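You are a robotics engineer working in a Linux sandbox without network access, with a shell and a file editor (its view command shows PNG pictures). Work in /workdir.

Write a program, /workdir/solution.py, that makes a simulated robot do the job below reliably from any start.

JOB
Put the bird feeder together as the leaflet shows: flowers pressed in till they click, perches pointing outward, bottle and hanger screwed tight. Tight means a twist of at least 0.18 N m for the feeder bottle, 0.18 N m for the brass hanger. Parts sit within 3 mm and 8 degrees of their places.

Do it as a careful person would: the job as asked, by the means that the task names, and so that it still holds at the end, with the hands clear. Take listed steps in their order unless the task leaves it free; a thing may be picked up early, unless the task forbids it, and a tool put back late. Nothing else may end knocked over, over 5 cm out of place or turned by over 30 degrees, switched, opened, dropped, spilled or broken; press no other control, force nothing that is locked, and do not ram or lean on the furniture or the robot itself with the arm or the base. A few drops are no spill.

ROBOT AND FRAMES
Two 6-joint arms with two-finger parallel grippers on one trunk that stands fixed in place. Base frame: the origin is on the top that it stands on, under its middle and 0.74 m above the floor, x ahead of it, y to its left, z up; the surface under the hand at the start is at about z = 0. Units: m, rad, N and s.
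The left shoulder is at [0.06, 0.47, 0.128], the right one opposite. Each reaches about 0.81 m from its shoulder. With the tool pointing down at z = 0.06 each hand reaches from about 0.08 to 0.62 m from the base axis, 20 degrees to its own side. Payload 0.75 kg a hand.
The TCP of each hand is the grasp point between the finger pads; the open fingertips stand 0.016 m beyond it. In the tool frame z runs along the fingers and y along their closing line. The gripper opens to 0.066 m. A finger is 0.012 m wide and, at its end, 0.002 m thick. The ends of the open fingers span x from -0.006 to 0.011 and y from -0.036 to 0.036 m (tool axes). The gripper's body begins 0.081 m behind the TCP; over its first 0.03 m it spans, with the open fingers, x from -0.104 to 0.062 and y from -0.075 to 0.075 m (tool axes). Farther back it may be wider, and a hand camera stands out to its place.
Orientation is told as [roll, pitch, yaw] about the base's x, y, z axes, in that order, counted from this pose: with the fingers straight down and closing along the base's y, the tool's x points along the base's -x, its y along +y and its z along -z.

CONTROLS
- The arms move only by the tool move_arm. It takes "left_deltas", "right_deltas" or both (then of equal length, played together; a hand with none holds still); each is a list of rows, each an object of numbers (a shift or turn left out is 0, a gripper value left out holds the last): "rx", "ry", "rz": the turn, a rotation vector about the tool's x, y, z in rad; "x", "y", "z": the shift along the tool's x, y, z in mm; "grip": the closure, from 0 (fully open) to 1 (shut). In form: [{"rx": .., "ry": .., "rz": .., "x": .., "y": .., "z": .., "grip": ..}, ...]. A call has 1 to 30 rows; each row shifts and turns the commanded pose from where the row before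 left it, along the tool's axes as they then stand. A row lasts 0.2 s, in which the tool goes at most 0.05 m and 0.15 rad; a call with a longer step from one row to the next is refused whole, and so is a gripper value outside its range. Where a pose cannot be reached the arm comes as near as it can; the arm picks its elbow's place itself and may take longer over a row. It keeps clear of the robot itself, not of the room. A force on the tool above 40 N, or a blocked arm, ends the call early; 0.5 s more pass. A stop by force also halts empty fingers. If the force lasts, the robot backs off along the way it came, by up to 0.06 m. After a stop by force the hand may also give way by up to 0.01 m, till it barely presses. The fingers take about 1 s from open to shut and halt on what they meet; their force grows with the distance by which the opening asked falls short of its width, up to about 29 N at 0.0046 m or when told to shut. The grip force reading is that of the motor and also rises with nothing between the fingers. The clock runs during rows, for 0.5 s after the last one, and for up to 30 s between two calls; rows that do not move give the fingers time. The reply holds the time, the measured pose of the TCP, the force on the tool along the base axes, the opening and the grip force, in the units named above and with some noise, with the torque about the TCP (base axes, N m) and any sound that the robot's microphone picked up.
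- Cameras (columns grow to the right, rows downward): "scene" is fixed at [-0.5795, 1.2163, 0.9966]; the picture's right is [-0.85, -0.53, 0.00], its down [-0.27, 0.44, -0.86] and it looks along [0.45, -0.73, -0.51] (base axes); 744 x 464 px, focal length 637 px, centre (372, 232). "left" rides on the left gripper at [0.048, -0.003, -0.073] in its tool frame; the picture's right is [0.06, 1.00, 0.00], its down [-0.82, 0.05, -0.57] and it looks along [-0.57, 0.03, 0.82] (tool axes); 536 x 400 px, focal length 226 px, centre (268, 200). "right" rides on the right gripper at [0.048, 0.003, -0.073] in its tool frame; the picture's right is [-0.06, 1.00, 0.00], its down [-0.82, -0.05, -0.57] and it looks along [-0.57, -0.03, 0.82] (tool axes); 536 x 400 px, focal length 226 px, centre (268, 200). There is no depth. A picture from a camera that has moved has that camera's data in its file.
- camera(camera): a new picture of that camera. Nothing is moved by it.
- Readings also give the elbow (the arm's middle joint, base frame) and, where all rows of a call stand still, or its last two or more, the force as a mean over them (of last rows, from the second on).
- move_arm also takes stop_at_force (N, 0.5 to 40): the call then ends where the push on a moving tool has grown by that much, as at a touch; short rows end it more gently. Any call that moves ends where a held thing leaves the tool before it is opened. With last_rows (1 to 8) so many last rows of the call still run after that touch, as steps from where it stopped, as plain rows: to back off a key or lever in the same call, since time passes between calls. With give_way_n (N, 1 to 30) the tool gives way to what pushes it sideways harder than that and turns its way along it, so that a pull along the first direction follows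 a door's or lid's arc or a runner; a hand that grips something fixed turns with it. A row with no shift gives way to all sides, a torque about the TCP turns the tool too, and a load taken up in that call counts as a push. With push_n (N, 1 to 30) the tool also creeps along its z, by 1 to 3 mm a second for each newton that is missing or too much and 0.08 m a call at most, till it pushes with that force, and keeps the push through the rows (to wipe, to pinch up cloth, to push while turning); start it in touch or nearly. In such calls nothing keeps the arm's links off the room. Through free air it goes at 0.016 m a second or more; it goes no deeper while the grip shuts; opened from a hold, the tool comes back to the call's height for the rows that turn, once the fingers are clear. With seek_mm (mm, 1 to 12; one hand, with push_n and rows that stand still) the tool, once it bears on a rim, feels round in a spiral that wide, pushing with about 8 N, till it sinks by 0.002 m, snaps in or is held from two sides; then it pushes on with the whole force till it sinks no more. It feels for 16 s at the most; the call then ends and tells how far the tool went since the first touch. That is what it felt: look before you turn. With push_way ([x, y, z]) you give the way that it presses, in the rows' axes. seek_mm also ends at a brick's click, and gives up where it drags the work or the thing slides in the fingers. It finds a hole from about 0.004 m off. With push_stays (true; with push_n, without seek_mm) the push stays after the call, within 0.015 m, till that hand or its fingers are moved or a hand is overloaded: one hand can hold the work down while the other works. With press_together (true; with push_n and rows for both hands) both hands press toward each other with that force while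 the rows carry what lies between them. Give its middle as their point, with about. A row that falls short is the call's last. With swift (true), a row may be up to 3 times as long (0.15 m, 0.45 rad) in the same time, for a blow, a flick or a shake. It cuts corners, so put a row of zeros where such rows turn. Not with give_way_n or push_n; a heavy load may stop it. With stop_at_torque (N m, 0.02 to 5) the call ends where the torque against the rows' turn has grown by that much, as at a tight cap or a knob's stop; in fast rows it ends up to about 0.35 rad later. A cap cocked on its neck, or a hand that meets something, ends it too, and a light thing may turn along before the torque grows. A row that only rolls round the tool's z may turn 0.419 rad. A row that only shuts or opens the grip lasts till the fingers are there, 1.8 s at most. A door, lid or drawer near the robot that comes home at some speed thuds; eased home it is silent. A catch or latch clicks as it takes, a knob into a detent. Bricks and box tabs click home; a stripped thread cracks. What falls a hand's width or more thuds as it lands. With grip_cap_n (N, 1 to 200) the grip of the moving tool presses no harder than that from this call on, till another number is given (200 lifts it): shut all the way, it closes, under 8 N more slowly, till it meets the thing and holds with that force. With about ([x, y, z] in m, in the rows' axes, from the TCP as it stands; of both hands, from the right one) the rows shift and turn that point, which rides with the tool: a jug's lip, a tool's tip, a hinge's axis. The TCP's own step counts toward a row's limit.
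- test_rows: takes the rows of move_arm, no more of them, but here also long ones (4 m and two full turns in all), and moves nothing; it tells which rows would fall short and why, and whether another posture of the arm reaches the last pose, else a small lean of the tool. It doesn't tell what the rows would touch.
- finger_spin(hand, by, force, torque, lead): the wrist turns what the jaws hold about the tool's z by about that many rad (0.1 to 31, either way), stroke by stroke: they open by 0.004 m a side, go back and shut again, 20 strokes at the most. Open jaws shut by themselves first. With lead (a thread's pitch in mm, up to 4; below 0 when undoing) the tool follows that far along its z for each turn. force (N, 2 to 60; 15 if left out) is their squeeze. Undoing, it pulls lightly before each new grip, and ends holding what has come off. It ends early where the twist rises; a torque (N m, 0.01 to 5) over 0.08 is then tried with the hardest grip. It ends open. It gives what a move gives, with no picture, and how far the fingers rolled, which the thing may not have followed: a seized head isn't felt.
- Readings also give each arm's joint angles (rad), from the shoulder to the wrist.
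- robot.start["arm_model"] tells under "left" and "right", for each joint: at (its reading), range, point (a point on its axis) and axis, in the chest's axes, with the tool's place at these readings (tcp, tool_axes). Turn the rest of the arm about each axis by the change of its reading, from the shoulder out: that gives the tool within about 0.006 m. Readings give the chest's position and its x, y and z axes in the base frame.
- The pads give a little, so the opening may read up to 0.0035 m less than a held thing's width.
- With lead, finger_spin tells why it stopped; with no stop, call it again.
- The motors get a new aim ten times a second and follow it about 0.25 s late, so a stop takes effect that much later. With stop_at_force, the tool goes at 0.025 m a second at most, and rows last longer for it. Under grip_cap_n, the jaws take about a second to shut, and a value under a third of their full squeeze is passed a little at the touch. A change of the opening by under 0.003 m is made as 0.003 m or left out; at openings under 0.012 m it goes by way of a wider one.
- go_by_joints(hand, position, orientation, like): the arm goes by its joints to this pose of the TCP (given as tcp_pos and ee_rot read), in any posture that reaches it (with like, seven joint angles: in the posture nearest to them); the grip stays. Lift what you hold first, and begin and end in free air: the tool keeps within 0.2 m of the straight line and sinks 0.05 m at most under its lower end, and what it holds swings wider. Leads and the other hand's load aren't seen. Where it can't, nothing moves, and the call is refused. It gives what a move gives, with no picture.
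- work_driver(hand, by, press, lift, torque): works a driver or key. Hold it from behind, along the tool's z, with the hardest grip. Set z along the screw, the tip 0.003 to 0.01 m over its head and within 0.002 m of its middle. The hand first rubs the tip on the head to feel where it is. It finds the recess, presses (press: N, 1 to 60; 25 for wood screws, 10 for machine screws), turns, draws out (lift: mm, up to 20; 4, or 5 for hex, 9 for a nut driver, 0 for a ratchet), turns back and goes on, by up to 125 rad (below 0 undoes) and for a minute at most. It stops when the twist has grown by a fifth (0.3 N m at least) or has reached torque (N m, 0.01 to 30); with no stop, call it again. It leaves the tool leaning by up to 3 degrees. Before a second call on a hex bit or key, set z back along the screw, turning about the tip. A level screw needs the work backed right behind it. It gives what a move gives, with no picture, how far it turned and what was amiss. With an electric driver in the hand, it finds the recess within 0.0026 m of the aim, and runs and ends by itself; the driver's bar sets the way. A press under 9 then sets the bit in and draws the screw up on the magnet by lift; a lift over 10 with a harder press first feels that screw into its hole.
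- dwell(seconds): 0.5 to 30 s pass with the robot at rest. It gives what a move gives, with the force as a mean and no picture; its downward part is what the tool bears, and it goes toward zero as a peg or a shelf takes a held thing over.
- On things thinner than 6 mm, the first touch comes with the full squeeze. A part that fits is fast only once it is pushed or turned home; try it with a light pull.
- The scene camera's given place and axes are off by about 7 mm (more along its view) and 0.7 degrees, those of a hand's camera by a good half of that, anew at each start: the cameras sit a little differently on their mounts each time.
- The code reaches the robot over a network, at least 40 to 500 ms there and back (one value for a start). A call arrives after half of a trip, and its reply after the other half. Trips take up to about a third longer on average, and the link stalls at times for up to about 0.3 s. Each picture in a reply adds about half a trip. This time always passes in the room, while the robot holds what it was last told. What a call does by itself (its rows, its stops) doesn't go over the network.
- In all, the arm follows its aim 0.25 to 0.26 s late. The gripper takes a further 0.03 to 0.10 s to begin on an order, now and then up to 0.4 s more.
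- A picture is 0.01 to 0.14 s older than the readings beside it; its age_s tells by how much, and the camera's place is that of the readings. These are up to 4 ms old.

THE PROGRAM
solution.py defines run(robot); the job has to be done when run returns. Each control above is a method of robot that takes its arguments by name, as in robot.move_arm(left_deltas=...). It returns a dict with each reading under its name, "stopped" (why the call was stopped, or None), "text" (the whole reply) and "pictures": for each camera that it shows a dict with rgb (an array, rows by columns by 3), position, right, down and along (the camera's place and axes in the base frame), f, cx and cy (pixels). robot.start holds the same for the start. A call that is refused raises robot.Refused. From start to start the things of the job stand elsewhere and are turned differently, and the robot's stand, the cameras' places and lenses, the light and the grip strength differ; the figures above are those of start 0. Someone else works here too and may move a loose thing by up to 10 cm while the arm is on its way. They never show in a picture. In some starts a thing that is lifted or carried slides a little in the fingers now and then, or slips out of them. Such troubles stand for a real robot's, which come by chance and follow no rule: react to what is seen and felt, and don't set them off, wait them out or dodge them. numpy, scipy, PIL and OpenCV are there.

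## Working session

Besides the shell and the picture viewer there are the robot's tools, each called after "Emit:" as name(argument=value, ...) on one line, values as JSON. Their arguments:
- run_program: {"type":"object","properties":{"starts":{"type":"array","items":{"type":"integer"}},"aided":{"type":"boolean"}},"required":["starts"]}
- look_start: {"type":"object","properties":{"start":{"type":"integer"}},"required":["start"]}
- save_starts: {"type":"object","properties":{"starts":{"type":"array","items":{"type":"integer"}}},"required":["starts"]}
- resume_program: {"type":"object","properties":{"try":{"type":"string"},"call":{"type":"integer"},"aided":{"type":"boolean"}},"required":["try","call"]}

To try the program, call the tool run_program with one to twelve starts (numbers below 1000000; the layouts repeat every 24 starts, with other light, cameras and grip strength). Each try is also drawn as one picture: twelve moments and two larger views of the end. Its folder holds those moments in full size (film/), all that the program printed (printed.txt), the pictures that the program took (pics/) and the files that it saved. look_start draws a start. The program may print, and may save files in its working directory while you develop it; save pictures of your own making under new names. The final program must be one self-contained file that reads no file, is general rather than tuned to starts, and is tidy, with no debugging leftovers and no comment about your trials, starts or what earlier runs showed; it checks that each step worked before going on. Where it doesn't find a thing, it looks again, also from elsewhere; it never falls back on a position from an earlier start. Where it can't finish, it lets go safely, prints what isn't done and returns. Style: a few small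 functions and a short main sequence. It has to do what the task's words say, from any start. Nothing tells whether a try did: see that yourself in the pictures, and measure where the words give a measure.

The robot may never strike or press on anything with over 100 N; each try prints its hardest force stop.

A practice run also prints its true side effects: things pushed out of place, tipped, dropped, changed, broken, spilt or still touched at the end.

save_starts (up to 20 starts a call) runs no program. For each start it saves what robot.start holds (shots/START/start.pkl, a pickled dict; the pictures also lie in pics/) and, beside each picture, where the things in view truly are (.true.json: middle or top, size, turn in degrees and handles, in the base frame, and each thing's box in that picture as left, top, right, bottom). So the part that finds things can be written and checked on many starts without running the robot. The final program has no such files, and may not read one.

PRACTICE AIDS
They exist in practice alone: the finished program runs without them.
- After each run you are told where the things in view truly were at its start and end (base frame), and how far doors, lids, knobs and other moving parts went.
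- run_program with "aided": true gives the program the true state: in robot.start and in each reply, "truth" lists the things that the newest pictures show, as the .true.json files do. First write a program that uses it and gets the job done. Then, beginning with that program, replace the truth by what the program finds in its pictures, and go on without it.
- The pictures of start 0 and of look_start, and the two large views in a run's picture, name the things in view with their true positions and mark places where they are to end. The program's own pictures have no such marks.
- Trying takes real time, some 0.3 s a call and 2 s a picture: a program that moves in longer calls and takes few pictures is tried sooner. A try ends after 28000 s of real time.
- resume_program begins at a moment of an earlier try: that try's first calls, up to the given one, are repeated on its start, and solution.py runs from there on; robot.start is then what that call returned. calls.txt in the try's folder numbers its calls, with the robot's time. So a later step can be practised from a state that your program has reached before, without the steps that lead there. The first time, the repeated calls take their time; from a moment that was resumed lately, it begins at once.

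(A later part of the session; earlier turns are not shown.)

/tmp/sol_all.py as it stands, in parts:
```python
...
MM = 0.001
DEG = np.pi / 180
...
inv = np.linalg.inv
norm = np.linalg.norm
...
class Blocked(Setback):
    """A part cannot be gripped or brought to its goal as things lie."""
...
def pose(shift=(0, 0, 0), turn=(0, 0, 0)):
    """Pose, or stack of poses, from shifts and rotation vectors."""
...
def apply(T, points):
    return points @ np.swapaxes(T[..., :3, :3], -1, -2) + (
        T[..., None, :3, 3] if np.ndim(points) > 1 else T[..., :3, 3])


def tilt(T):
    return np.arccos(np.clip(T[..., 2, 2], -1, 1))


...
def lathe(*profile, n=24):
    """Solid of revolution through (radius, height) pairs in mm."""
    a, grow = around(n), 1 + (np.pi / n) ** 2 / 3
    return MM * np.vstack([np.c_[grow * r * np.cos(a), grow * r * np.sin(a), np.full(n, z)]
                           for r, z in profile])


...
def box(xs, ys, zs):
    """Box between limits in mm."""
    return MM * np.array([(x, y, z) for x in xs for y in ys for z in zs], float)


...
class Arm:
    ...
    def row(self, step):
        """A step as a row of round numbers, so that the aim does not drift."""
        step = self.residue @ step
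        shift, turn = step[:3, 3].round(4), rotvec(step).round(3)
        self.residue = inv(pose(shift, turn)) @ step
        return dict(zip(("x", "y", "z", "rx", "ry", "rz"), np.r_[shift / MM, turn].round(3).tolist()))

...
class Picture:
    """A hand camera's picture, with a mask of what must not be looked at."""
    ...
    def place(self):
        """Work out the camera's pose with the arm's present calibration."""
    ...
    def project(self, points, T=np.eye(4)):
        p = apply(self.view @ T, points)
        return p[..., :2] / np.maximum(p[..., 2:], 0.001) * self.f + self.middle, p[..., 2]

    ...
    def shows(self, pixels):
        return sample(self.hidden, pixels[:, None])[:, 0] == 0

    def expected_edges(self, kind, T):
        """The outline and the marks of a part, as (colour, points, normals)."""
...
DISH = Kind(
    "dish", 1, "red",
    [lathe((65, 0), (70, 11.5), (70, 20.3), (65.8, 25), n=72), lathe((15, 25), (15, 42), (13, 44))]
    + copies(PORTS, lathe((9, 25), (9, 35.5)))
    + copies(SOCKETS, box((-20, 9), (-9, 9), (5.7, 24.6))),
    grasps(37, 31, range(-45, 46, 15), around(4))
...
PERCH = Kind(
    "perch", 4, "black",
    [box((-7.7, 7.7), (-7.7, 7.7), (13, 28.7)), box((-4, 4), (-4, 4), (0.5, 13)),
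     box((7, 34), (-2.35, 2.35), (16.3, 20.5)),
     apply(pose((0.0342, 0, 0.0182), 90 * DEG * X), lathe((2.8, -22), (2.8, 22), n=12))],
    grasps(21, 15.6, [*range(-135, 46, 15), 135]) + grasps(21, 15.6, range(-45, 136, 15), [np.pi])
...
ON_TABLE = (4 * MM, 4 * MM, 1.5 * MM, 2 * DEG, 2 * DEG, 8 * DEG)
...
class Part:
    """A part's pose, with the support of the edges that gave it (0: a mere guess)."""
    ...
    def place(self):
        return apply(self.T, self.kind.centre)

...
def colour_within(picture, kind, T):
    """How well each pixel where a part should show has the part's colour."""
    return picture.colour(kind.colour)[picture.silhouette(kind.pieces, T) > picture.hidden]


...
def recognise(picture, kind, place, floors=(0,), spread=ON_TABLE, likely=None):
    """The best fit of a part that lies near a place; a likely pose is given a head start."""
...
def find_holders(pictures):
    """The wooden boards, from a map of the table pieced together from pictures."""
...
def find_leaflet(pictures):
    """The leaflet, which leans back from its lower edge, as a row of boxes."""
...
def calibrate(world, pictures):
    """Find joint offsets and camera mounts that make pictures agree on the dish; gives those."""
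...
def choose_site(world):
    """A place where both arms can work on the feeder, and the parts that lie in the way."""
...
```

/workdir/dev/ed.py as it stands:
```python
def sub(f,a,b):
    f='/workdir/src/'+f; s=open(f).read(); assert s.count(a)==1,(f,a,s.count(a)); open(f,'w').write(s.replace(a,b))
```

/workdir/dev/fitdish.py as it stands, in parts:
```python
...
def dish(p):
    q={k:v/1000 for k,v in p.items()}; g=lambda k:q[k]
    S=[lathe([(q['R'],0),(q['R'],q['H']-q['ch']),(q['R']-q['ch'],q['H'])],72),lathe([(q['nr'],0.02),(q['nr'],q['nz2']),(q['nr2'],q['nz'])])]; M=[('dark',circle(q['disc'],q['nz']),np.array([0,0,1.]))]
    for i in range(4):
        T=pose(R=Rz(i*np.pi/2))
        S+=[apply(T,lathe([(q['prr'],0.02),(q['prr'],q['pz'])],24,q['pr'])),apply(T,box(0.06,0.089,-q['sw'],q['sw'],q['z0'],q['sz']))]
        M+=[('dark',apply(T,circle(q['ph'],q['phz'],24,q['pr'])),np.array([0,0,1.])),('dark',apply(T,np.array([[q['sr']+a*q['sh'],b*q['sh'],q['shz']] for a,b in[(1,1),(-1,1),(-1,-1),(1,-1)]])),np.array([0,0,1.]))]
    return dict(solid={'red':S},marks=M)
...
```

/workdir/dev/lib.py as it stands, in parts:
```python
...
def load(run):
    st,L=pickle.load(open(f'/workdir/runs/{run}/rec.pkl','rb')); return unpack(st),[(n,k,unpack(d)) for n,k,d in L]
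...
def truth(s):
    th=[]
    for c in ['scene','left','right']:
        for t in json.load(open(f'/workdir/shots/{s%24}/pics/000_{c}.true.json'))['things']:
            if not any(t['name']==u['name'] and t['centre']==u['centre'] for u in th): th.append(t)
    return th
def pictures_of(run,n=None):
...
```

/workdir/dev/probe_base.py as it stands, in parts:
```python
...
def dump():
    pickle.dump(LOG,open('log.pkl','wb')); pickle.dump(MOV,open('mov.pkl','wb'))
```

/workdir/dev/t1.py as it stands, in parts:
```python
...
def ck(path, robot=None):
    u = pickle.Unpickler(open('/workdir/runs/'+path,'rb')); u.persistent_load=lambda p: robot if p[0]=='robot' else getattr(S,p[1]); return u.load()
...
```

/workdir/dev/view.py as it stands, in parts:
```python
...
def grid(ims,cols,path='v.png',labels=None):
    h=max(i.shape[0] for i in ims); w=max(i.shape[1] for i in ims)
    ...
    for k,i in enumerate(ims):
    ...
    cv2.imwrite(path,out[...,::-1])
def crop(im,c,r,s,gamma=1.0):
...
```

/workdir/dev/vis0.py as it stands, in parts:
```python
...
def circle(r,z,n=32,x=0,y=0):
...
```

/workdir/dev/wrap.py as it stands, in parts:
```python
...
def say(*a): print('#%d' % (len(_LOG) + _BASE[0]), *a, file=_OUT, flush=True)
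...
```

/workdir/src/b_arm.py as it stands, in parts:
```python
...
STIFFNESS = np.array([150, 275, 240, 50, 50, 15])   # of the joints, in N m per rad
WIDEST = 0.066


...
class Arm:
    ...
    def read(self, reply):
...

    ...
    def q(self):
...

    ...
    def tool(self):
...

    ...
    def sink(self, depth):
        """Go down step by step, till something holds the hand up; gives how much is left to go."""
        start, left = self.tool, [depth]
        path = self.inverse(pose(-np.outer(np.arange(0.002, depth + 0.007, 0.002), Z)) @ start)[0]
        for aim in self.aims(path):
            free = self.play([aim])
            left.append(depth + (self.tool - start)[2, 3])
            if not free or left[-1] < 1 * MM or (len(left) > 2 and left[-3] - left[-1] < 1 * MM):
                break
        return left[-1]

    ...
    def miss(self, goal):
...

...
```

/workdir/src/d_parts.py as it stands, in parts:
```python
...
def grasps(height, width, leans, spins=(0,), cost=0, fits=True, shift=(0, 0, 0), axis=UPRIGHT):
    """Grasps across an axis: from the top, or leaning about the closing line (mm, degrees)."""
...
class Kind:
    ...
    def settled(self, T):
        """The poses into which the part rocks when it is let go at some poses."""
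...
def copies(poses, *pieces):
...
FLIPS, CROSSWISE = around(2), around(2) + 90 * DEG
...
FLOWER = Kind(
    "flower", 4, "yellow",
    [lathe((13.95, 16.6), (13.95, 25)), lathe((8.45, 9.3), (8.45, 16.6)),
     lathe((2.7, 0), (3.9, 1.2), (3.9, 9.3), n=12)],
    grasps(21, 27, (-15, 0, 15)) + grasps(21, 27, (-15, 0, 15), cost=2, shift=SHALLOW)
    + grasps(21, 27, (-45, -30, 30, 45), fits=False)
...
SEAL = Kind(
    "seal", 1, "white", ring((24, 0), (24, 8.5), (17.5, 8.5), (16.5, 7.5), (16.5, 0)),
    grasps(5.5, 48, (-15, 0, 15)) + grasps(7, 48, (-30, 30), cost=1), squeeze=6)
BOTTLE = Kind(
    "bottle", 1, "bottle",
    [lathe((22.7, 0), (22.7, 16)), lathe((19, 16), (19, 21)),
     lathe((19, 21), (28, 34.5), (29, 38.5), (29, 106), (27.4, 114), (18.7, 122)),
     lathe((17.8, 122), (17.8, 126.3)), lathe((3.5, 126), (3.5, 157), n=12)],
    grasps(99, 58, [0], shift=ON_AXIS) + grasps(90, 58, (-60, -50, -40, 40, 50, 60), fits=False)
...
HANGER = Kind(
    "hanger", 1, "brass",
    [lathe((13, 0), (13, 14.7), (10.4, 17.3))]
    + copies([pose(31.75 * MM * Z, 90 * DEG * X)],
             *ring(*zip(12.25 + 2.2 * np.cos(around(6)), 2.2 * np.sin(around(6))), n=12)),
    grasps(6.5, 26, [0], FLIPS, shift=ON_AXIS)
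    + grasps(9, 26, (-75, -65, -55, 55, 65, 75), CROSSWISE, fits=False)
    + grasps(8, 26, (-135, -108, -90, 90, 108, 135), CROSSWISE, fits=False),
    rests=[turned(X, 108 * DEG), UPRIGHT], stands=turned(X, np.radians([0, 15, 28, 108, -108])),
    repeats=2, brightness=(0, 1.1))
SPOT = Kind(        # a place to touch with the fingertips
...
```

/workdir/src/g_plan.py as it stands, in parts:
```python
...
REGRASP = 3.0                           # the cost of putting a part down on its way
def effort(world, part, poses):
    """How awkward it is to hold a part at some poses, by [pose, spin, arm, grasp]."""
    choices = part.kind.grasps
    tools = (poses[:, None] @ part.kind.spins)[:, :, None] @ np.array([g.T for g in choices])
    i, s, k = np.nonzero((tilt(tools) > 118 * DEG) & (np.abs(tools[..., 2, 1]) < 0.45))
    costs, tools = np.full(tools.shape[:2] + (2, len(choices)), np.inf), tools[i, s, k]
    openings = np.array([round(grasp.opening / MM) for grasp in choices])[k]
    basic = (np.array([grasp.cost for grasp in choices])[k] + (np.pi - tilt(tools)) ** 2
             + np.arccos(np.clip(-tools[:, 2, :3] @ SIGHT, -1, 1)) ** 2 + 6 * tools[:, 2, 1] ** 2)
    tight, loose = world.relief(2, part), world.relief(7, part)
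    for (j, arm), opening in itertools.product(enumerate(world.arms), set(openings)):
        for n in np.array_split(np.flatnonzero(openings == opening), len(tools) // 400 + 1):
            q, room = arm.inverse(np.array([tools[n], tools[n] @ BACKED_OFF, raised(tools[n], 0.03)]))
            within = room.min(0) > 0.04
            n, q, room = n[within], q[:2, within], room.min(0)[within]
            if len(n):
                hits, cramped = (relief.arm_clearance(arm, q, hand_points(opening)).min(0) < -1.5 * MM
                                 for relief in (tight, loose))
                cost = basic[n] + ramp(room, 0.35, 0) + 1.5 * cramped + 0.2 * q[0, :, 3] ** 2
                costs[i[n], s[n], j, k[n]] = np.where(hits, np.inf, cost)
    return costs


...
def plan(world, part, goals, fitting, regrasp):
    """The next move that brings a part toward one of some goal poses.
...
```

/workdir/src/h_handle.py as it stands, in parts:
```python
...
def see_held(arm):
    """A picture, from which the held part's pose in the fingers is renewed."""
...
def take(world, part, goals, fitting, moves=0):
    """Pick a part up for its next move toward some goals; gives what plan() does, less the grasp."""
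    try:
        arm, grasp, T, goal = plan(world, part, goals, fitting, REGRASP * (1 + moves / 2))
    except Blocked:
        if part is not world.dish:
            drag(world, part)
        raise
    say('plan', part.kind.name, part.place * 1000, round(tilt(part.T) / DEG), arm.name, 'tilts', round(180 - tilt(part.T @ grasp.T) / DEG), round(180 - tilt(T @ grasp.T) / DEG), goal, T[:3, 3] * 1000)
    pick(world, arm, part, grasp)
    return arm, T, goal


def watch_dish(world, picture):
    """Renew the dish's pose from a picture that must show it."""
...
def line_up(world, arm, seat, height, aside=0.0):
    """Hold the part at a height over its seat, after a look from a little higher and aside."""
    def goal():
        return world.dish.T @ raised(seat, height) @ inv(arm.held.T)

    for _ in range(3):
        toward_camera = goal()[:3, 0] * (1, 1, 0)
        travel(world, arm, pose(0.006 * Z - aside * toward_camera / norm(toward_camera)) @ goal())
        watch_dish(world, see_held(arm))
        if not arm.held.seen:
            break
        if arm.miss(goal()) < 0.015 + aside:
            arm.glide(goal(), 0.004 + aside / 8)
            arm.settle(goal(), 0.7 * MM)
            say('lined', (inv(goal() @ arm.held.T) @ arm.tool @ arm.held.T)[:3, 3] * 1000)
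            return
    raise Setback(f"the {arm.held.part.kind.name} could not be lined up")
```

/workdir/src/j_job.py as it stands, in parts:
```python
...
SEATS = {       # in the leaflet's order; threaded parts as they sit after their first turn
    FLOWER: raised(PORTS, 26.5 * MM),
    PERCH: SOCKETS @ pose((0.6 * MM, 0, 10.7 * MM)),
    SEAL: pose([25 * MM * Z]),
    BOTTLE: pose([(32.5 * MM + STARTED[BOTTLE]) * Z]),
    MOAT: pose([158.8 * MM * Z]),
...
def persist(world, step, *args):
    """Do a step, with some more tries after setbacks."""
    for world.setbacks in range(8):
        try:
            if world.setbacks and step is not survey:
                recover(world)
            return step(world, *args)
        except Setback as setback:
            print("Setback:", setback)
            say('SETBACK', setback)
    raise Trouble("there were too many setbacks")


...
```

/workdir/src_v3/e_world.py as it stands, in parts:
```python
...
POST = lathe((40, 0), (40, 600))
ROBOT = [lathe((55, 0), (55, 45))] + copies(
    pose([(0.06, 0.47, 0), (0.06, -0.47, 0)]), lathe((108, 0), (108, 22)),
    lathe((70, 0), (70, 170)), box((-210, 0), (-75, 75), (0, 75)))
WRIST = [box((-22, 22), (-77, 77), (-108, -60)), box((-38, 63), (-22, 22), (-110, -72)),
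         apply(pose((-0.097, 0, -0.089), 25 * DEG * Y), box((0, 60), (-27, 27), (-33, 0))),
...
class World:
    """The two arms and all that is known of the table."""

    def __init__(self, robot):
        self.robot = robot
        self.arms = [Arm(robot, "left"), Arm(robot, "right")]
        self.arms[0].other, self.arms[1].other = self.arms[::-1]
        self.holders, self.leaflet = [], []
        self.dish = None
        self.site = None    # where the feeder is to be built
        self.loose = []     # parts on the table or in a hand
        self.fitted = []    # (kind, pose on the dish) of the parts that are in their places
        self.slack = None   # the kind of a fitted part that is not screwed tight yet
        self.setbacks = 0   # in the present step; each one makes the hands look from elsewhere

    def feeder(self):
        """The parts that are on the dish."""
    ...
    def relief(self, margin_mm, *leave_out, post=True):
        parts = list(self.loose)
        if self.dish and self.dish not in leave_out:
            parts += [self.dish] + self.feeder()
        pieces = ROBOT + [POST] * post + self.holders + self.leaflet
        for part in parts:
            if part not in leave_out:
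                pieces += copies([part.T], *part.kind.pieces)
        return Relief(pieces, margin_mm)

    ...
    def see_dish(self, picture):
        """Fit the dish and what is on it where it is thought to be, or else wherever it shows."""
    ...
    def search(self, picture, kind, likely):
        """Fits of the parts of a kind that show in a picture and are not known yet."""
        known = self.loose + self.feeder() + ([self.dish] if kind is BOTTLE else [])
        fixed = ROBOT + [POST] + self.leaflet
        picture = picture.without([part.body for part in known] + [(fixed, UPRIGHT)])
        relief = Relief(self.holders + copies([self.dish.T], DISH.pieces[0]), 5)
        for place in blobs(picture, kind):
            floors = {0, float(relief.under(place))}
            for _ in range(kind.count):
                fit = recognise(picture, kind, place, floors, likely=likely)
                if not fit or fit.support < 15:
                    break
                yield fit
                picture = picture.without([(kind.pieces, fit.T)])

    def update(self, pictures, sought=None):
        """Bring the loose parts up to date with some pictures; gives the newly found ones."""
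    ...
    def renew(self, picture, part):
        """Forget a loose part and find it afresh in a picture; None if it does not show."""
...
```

```bash
cd /workdir/dev; python - <<'E'
from ed import sub
sub('b_arm.py','''            if not free or left[-1] < 1 * MM or (len(left) > 2 and left[-3] - left[-1] < 1 * MM):
                break
''','''            stuck = len(left) > 2 and left[-3] - left[-1] < 1 * MM
            if not free or left[-1] < 1 * MM or (stuck and self.reply[self.name + "_ft_force"][2] > DRAG):
                break
''')
sub('b_arm.py','''WIDEST = 0.066
''','''DRAG = 8.5                              # more upward force than the joints' friction accounts for
WIDEST = 0.066
''')
sub('i_fit.py','''    watch_dish(world, see_held(arm))
    off = inv(world.dish.T @ seat) @ arm.held.part.T
''','''    if dish := world.see_dish(see_held(arm)):
        world.dish.T = dish.T
    off = inv(world.dish.T @ seat) @ arm.held.part.T
''')
sub('e_world.py','''        known = self.loose + self.feeder() + ([self.dish] if kind is BOTTLE else [])
''','''        known = self.loose + self.feeder() + ([self.dish] if kind is BOTTLE else [])
        if kind in (FLOWER, HANGER):    # these may lie inside the seal
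            known = [part for part in known if part.kind is not SEAL]
''')
sub('e_world.py','''ROBOT = [lathe((55, 0), (55, 45))] + copies(
    pose([(0.06, 0.47, 0), (0.06, -0.47, 0)]), lathe((108, 0), (108, 22)),
    lathe((70, 0), (70, 170)), box((-210, 0), (-75, 75), (0, 75)))
''','''FEET = pose([(0.06, 0.47, 0), (0.06, -0.47, 0)])
ROBOT = [lathe((55, 0), (55, 45))] + copies(
    FEET, lathe((108, 0), (108, 22)), lathe((70, 0), (70, 170)), box((-210, 0), (-75, 75), (0, 75)))
GUARDED = copies(FEET, lathe((90, 0), (90, 170)))       # the arms refuse to come any nearer
''')
sub('e_world.py','pieces = ROBOT + [POST] * post','pieces = ROBOT + GUARDED + [POST] * post')
sub('e_world.py','''        self.setbacks = 0   # in the present step; each one makes the hands look from elsewhere
''','''        self.setbacks = 0   # in the present step; each one makes the hands look from elsewhere
        self.mishaps = []   # the tool poses at which they came, which plans then avoid
''')
sub('d_parts.py','''    + grasps(8, 26, (-135, -108, -90, 90, 108, 135), CROSSWISE, fits=False),
''','''    + grasps(8, 26, (-135, -108, -90, 90, 108, 135), CROSSWISE, fits=False)
    + grasps(9, 26, (-108, -70, 70, 108), np.radians([72, 108, 252, 288]), 1, False),
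''')
sub('g_plan.py','''    tight, loose = world.relief(2, part), world.relief(7, part)
''','''    for T in world.mishaps:
        basic += 3 * ((norm((tools - T)[:, :3, 3], axis=1) < 0.07) & (norm(tools - T, axis=(1, 2)) < 0.6))
    tight, loose = world.relief(2, part), world.relief(7, part)
''')
sub('h_handle.py','''    try:
        arm, grasp, T, goal''','''    try:
        if sum(norm(T[:3, 3] - part.place) < 0.07 for T in world.mishaps) > 3:
            world.mishaps = []
            raise Blocked(f"the {part.kind.name} cannot be gripped where it lies")
        arm, grasp, T, goal''')
sub('j_job.py','''    for world.setbacks in range(8):
''','''    world.mishaps = []
    for world.setbacks in range(10):
''')
sub('j_job.py','''            say('SETBACK', setback)
''','''            say('SETBACK', setback)
            world.mishaps += [arm.tool for arm in world.arms if arm.miss(arm.home) > 0.05]
''')
sub('e_world.py','''    """The two arms and all that is known of the table."""
''','''    """The two arms and all that is known of the table."""
    mishaps = ()
''')
E
cat > t13.py <<'E'
from t7 import *
import time
def show(w,p,goals,fit):
    t=time.process_time()
    try:
        a,g,T,i=plan(w,p,goals,fit,REGRASP); tool=p.T@g.T
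        print(' ',p.kind.name,(p.place*1000).round(),'t%.0f'%(tilt(p.T)/DEG),a.name,'tilt %.0f -> %.0f'%(180-tilt(tool)/DEG,180-tilt(T@g.T)/DEG),'y',tool[:3,1].round(2),'gcost',g.cost,i,(T[:3,3]*1000).round(),'t%.0f'%(tilt(T)/DEG),'cpu %.1f'%(time.process_time()-t),'take',effort(w,p,p.T[None]).min()); return T
    except Blocked as e: print(' ',e,(p.place*1000).round(),'t%.0f'%(tilt(p.T)/DEG),effort(w,p,p.T[None]).min(),effort(w,p,goals).min())
def pics(w,run,ns):
    st,L=load(run); out=[]
    for n in ns:
        for i in range(n-1,0,-1):
            if L[i-1][0]!='camera' and not isinstance(L[i-1][2],str):
                for a in w.arms: a.read(L[i-1][2])
                break
        a=w.arms[L[n-1][1]['camera']=='right']; out.append(Picture(a,L[n-1][2]['pictures'][a.name]))
    return out
if __name__=='__main__':
    _,(w,)=ck('024_start52/ck_hanger0.pkl'); p=w.loose[0]
    for _ in range(3):
        T=show(w,p,w.dish.T@SEATS[HANGER],True)
        if T is None or T[2,3]>.1: break
        p.T=HANGER.settled(T[None])[0]
    _,(w,)=ck('024_start44/ck_flower3.pkl')
    print([(p.kind.name,(p.place*1000).round(),round(tilt(p.T)/DEG)) for p in w.update(pics(w,'024_start44',[199,201,203,205,207]))])
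    p=[p for p in w.loose if p.kind is FLOWER][0]; print(p.T)
    show(w,p,w.dish.T@SEATS[FLOWER],True)
    for n in (26,30,47,205):
        pic,=pics(w,'024_start44',[n]); p=[p for p in w.loose if p.kind is FLOWER][0]; q=w.renew(pic,p); print(n,q and (q.place*1000,tilt(q.T)/DEG,q.support))
        if not q: w.loose.append(p)
    print([t for t in load('024_start44')[1][204][2]['truth'] if 'flower' in t['name'] or 'seal' in t['name']])
E
python t13.py
```

```text
  hanger [ 208. -436.    9.] t108 right tilt 42 -> 44 y [-0.91 -0.28  0.29] gcost 1 None [ 304. -495.    6.] t28 cpu 4.3 take 1.934509084487363
  hanger [ 295. -500.   24.] t1 right tilt 1 -> 0 y [-0.87 -0.5  -0.02] gcost 0 4 [231. -21. 185.] t0 cpu 0.1 take 0.24794291960892267
[]
[[-0.266  0.872 -0.412  0.349]
 [-0.471 -0.49  -0.734 -0.394]
 [-0.841 -0.001  0.54   0.003]
 [ 0.     0.     0.     1.   ]]
  flower [ 344. -404.    9.] t57 right tilt 17 -> 45 y [-0.91  0.35 -0.22] gcost 0 None [ 400. -410.    0.] t0 cpu 4.4 take 2.281801436890522
26 (array([420.645, 185.954,   9.704]), np.float64(56.72063827773264), np.float64(25.424585729359215))
30 (array([424.182, 186.971,   9.446]), np.float64(57.13445730236591), np.float64(35.735020802628135))
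47 (array([ 290.325, -111.858,   12.258]), np.float64(0.27597643775889485), np.float64(38.82557887097627))
205 (array([424.784, 174.752,   9.674]), np.float64(56.73956942581741), np.float64(20.512144822115545))
[{'name': 'white seal', 'centre': [0.421, 0.179, 0.005], 'size': [0.048, 0.048, 0.009], 'yaw': -109.0, 'tilt': 0, 'foot_top_z': [0.0, 0.009]}, {'name': 'yellow flower', 'centre': [0.256, -0.007, 0.039], 'size': [0.028, 0.028, 0.025], 'yaw': 22.0, 'tilt': 0, 'foot_top_z': [0.026, 0.051]}, {'name': 'yellow flower', 'centre': [0.207, -0.094, 0.039], 'size': [0.028, 0.028, 0.025], 'yaw': 158.0, 'tilt': 2, 'foot_top_z': [0.026, 0.052]}, {'name': 'yellow flower', 'centre': [0.188, -0.026, 0.039], 'size': [0.028, 0.028, 0.025], 'yaw': 48.0, 'tilt': 0, 'foot_top_z': [0.026, 0.051]}, {'name': 'yellow flower', 'centre': [0.424, 0.184, 0.009], 'size': [0.028, 0.028, 0.025], 'yaw': 34.0, 'tilt': 57, 'foot_top_z': [-0.013, 0.031]}, {'name': 'flower holder', 'centre': [0.28, 0.21, 0.008], 'size': [0.11, 0.11, 0.016], 'yaw': -90.0, 'tilt': 0, 'foot_top_z': [0.0, 0.016]}]
```

```bash
cd /workdir/dev; cat > t14.py <<'E'
from t13 import *
def surveyed(run):
    w,P=pictures_of(run,24)
    fits=list(filter(None,[w.see_dish(p) for p in P[:10]])); w.dish=Part(DISH,max(fits,key=lambda f:f.support).T)
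    calibrate(w,P[:10]); calibrate(w,P); w.leaflet=find_leaflet(P); w.holders=list(find_holders(P)); w.update(P)
    return w,P
if __name__=='__main__':
    w,P=surveyed(sys.argv[1])
    for p in w.loose: print(p.kind.name,(p.place*1000).round(),round(tilt(p.T)/DEG),round(p.support),round(p.votes,2))
    w.site=choose_site(w)[0]; w.dish.T=pose(w.site)
    for p in w.loose:
        if p.kind is FLOWER: show(w,p,w.dish.T@SEATS[FLOWER],True)
E
python t14.py 024_start44
```

```text
bottle [462. 317.  29.] 90 78 4.64
moat [288. 485.  10.] 0 85 1.93
seal [420. 182.   5.] 1 100 3.2
flower [301.  78.  12.] 1 51 4.52
flower [ 290. -112.   12.] 0 39 4.07
flower [423. 185.  10.] 57 32 3.74
flower [183. 198.  12.] 0 29 1.75
hanger [ 345. -420.   10.] 108 41 1.48
perch [ 351. -296.   30.] 166 51 0.92
perch [181.  94.   8.] 27 38 0.88
perch [ 228. -290.    8.] 26 35 0.6
perch [ 154. -336.    8.] 26 47 0.56
  flower [301.  78.  12.] t1 left tilt 14 -> 15 y [0.87 0.5  0.01] gcost 0 1 [230.   0.  26.] t0 cpu 0.4 take 0.1253702868857749
  flower [ 290. -112.   12.] t0 right tilt 15 -> 15 y [-0.69 -0.72 -0.  ] gcost 0 3 [ 230. -100.   26.] t0 cpu 0.4 take 0.14122703409456533
  flower [423. 185.  10.] t57 left tilt 42 -> 15 y [ 0.9  -0.43 -0.  ] gcost 0 1 [230.   0.  26.] t0 cpu 5.1 take 0.1368920421284281
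  flower [183. 198.  12.] t0 left tilt 15 -> 15 y [ 0.86  0.51 -0.  ] gcost 0 1 [230.   0.  26.] t0 cpu 0.4 take 0.12559515635150417
```

```bash
cd /workdir/dev; cat > t15.py <<'E'
from t14 import *
ims=[]
for run,c in (('024_start44',(.348,-.298,.019)),('008_start9',None)):
    w,P=surveyed(run)
    tr=[t for t in truth(int(run.split('start')[1])) if 'perch' in t['name']]; print(tr)
    if c is None: c=[t['centre'] for t in tr if t['name']=='black perch' and abs(t['tilt']-26)>5][0]
    for p in w.loose:
        if p.kind is PERCH: print(p.kind.name,(p.place*1000).round(),round(tilt(p.T)/DEG),round(p.support),round(p.votes,2),effort(w,p,p.T[None]).min())
    q=min(w.loose,key=lambda p:norm(p.place-c)); row=[]
    for p in sorted(P,key=lambda p:norm(p.eye[:3,3]-c)):
        u,d=p.project(np.array(c))
        if d>0 and 25<u[0]<510 and 25<u[1]<375 and p.shows(u[None])[0]:
            im=crop(p.rgb,tuple(u.astype(int)),40,3.5,.6)
            for col,Q,N in p.expected_edges(PERCH,q.T):
                for v in (p.project(Q,q.T)[0]+.5-(u.astype(int)-40))*3.5: cv2.circle(im,(int(v[0]),int(v[1])),1,(0,255,255),-1)
            row.append(im)
    ims+=(row+[0*row[0]]*5)[:5]
    pickle.dump([(a.offset,a.mount) for a in w.arms],open('/tmp/c_%s.pkl'%run,'wb'))
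grid(ims,5,'/workdir/v.png')
E
python t15.py
```

```text
[{'name': 'black perch', 'centre': [0.348, -0.298, 0.019], 'size': [0.045, 0.044, 0.029], 'yaw': 79.0, 'tilt': 0, 'foot_top_z': [0.005, 0.034], 'box': [383, 152, 400, 167]}, {'name': 'black perch', 'centre': [0.182, 0.092, 0.008], 'size': [0.045, 0.044, 0.029], 'yaw': 131.0, 'tilt': 26, 'foot_top_z': [-0.015, 0.031], 'box': [356, 264, 371, 281]}, {'name': 'black perch', 'centre': [0.15, -0.335, 0.008], 'size': [0.045, 0.044, 0.029], 'yaw': -91.0, 'tilt': 26, 'foot_top_z': [-0.015, 0.031], 'box': [447, 176, 462, 189]}, {'name': 'black perch', 'centre': [0.225, -0.292, 0.008], 'size': [0.045, 0.044, 0.029], 'yaw': -78.0, 'tilt': 26, 'foot_top_z': [-0.015, 0.031], 'box': [420, 174, 433, 187]}, {'name': 'perch holder', 'centre': [0.368, -0.229, 0.009], 'size': [0.15, 0.16, 0.018], 'yaw': -86.0, 'tilt': 0, 'foot_top_z': [0.0, 0.018], 'box': [341, 147, 409, 201]}]
perch [ 351. -296.   30.] 166 51 0.92 0.4319029342655516
perch [181.  94.   8.] 27 38 0.88 0.13822119657842047
perch [ 228. -290.    8.] 26 35 0.6 0.14334473797733716
perch [ 154. -336.    8.] 26 47 0.56 0.14581332313863282
[{'name': 'black perch', 'centre': [0.396, -0.087, 0.017], 'size': [0.045, 0.044, 0.029], 'yaw': -165.0, 'tilt': 8, 'foot_top_z': [-0.002, 0.035], 'box': [393, 178, 416, 193]}, {'name': 'black perch', 'centre': [0.163, -0.031, 0.008], 'size': [0.045, 0.044, 0.029], 'yaw': -24.0, 'tilt': 26, 'foot_top_z': [-0.015, 0.031], 'box': [466, 240, 490, 259]}, {'name': 'black perch', 'centre': [0.547, -0.169, 0.008], 'size': [0.045, 0.044, 0.029], 'yaw': 179.0, 'tilt': 26, 'foot_top_z': [-0.015, 0.031], 'box': [362, 134, 383, 154]}, {'name': 'black perch', 'centre': [0.278, -0.29, 0.008], 'size': [0.045, 0.044, 0.029], 'yaw': 25.0, 'tilt': 26, 'foot_top_z':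 [-0.015, 0.031], 'box': [480, 151, 499, 167]}, {'name': 'perch holder', 'centre': [0.315, -0.11, 0.009], 'size': [0.15, 0.16, 0.018], 'yaw': -96.0, 'tilt': 0, 'foot_top_z': [0.0, 0.018], 'box': [391, 162, 486, 236]}]
perch [389. -88.  15.] 2 53 1.76 1.7281341278239915
perch [157. -32.   8.] 25 55 1.34 0.13755350200480304
perch [ 541. -169.    8.] 26 47 0.33 0.13429818829919216
perch [ 272. -291.    8.] 26 52 0.32 0.1309102427003422
```

View /workdir/v.png

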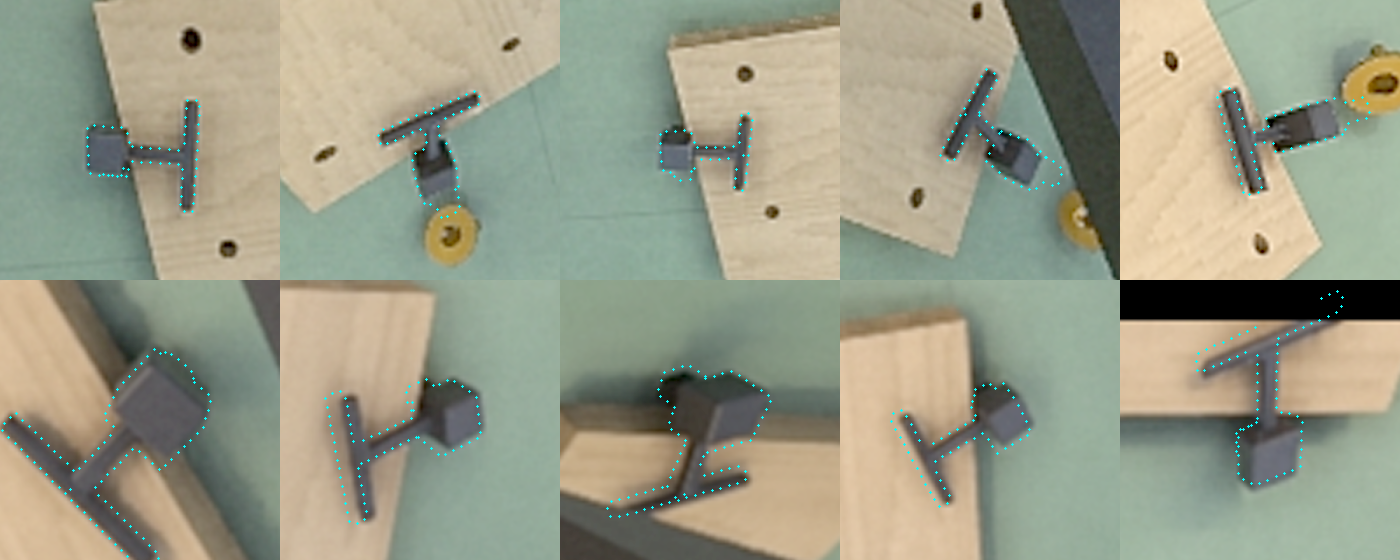

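```bash
cd /workdir/dev; cat > t16.py <<'E'
from t14 import *
def quick(run):
    f='/tmp/sv_%s.pkl'%run
    if not os.path.exists(f):
        w,P=surveyed(run); pickle.dump(([(a.offset,a.mount) for a in w.arms],w.dish.T,w.leaflet,w.holders),open(f,'wb'))
    w,P=pictures_of(run,24); c,T,w.leaflet,w.holders=pickle.load(open(f,'rb')); w.dish=Part(DISH,T)
    for a,(o,m) in zip(w.arms,c): a.offset,a.mount=o,m
    for p in P: p.place()
    return w,P
if __name__=='__main__':
  for run,c in (('024_start44',(.348,-.298,.019)),('008_start9',(0.396, -0.087, 0.017))):
    w,P=quick(run); c=np.array(c)
    for ip,p in enumerate(P):
        u,d=p.project(c)
        if not(d>0 and 25<u[0]<510 and 25<u[1]<375 and p.shows(u[None])[0]): continue
        out=[]
        for floors,spread in (((0,.018),ON_TABLE),((0,.0055,.018),ON_TABLE),((0,.018),(4*MM,4*MM,4*MM,5*DEG,5*DEG,8*DEG))):
            f=recognise(p,PERCH,c,floors,spread)
            if not f: out.append('-'*40); continue
            v=0
            for q in P:
                col=colour_within(q,PERCH,f.T); v+=(col-.4).sum()/(len(col)+200)
            out.append('z%3.0f t%3.0f q%.2f m%4.0f v%5.2f'%(apply(f.T,PERCH.centre)[2]*1000,tilt(f.T)/DEG,f.quality,f.merit,v))
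        s=(c-p.eye[:3,3]); print(run,ip,'d%.2f slant%3.0f'%(d,np.arccos(-s[2]/norm(s))/DEG),' | '.join(out))
E
python t16.py
```

```text
024_start44 5 d0.49 slant 43 ---------------------------------------- | ---------------------------------------- | ----------------------------------------
024_start44 6 d0.41 slant 31 z 14 t  0 q0.68 m  38 v 0.51 | z 14 t  0 q0.68 m  38 v 0.51 | z 14 t  1 q0.68 m  39 v 0.51
024_start44 7 d0.34 slant 15 z 30 t166 q0.79 m 107 v 0.92 | z 18 t166 q0.74 m 106 v 0.28 | z 30 t166 q0.79 m 107 v 0.91
024_start44 12 d0.38 slant 67 z 14 t  0 q0.74 m  61 v-0.20 | z 14 t  0 q0.74 m  61 v-0.20 | z 15 t  1 q0.74 m  62 v-0.17
024_start44 15 d0.33 slant 62 z 14 t  1 q0.74 m 127 v 0.26 | z 20 t  0 q0.77 m 128 v 1.14 | z 15 t  1 q0.76 m 130 v 0.28
024_start44 19 d0.36 slant 56 z 14 t  0 q0.78 m  98 v 0.32 | z 14 t  0 q0.78 m  98 v 0.32 | z 14 t  1 q0.78 m  99 v 0.29
024_start44 23 d0.36 slant 60 z 14 t  0 q0.71 m  75 v 0.34 | z 14 t  0 q0.71 m  75 v 0.34 | z 14 t  1 q0.69 m  73 v 0.33
008_start9 5 d0.51 slant 48 ---------------------------------------- | ---------------------------------------- | ----------------------------------------
008_start9 7 d0.36 slant 29 ---------------------------------------- | ---------------------------------------- | ----------------------------------------
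008_start9 8 d0.29 slant 25 z 14 t  0 q0.59 m 111 v 1.89 | z 14 t  0 q0.59 m 111 v 1.89 | z 13 t  2 q0.60 m 115 v 1.74
008_start9 11 d0.39 slant 60 ---------------------------------------- | ---------------------------------------- | ----------------------------------------
008_start9 14 d0.25 slant 56 ---------------------------------------- | ---------------------------------------- | ----------------------------------------
008_start9 15 d0.38 slant 55 ---------------------------------------- | ---------------------------------------- | ----------------------------------------
008_start9 21 d0.26 slant 37 z 14 t  1 q0.59 m 135 v 1.96 | z 14 t  1 q0.59 m 135 v 1.96 | z 12 t  5 q0.71 m 165 v 1.81
008_start9 22 d0.31 slant 33 z 14 t  1 q0.61 m  73 v 2.20 | z 14 t  1 q0.61 m  73 v 2.20 | z 13 t  4 q0.67 m  80 v 2.17
008_start9 23 d0.19 slant 30 z 15 t  2 q0.52 m 287 v 1.75 | z 15 t  2 q0.52 m 287 v 1.75 | z 15 t  3 q0.53 m 296 v 1.90
```

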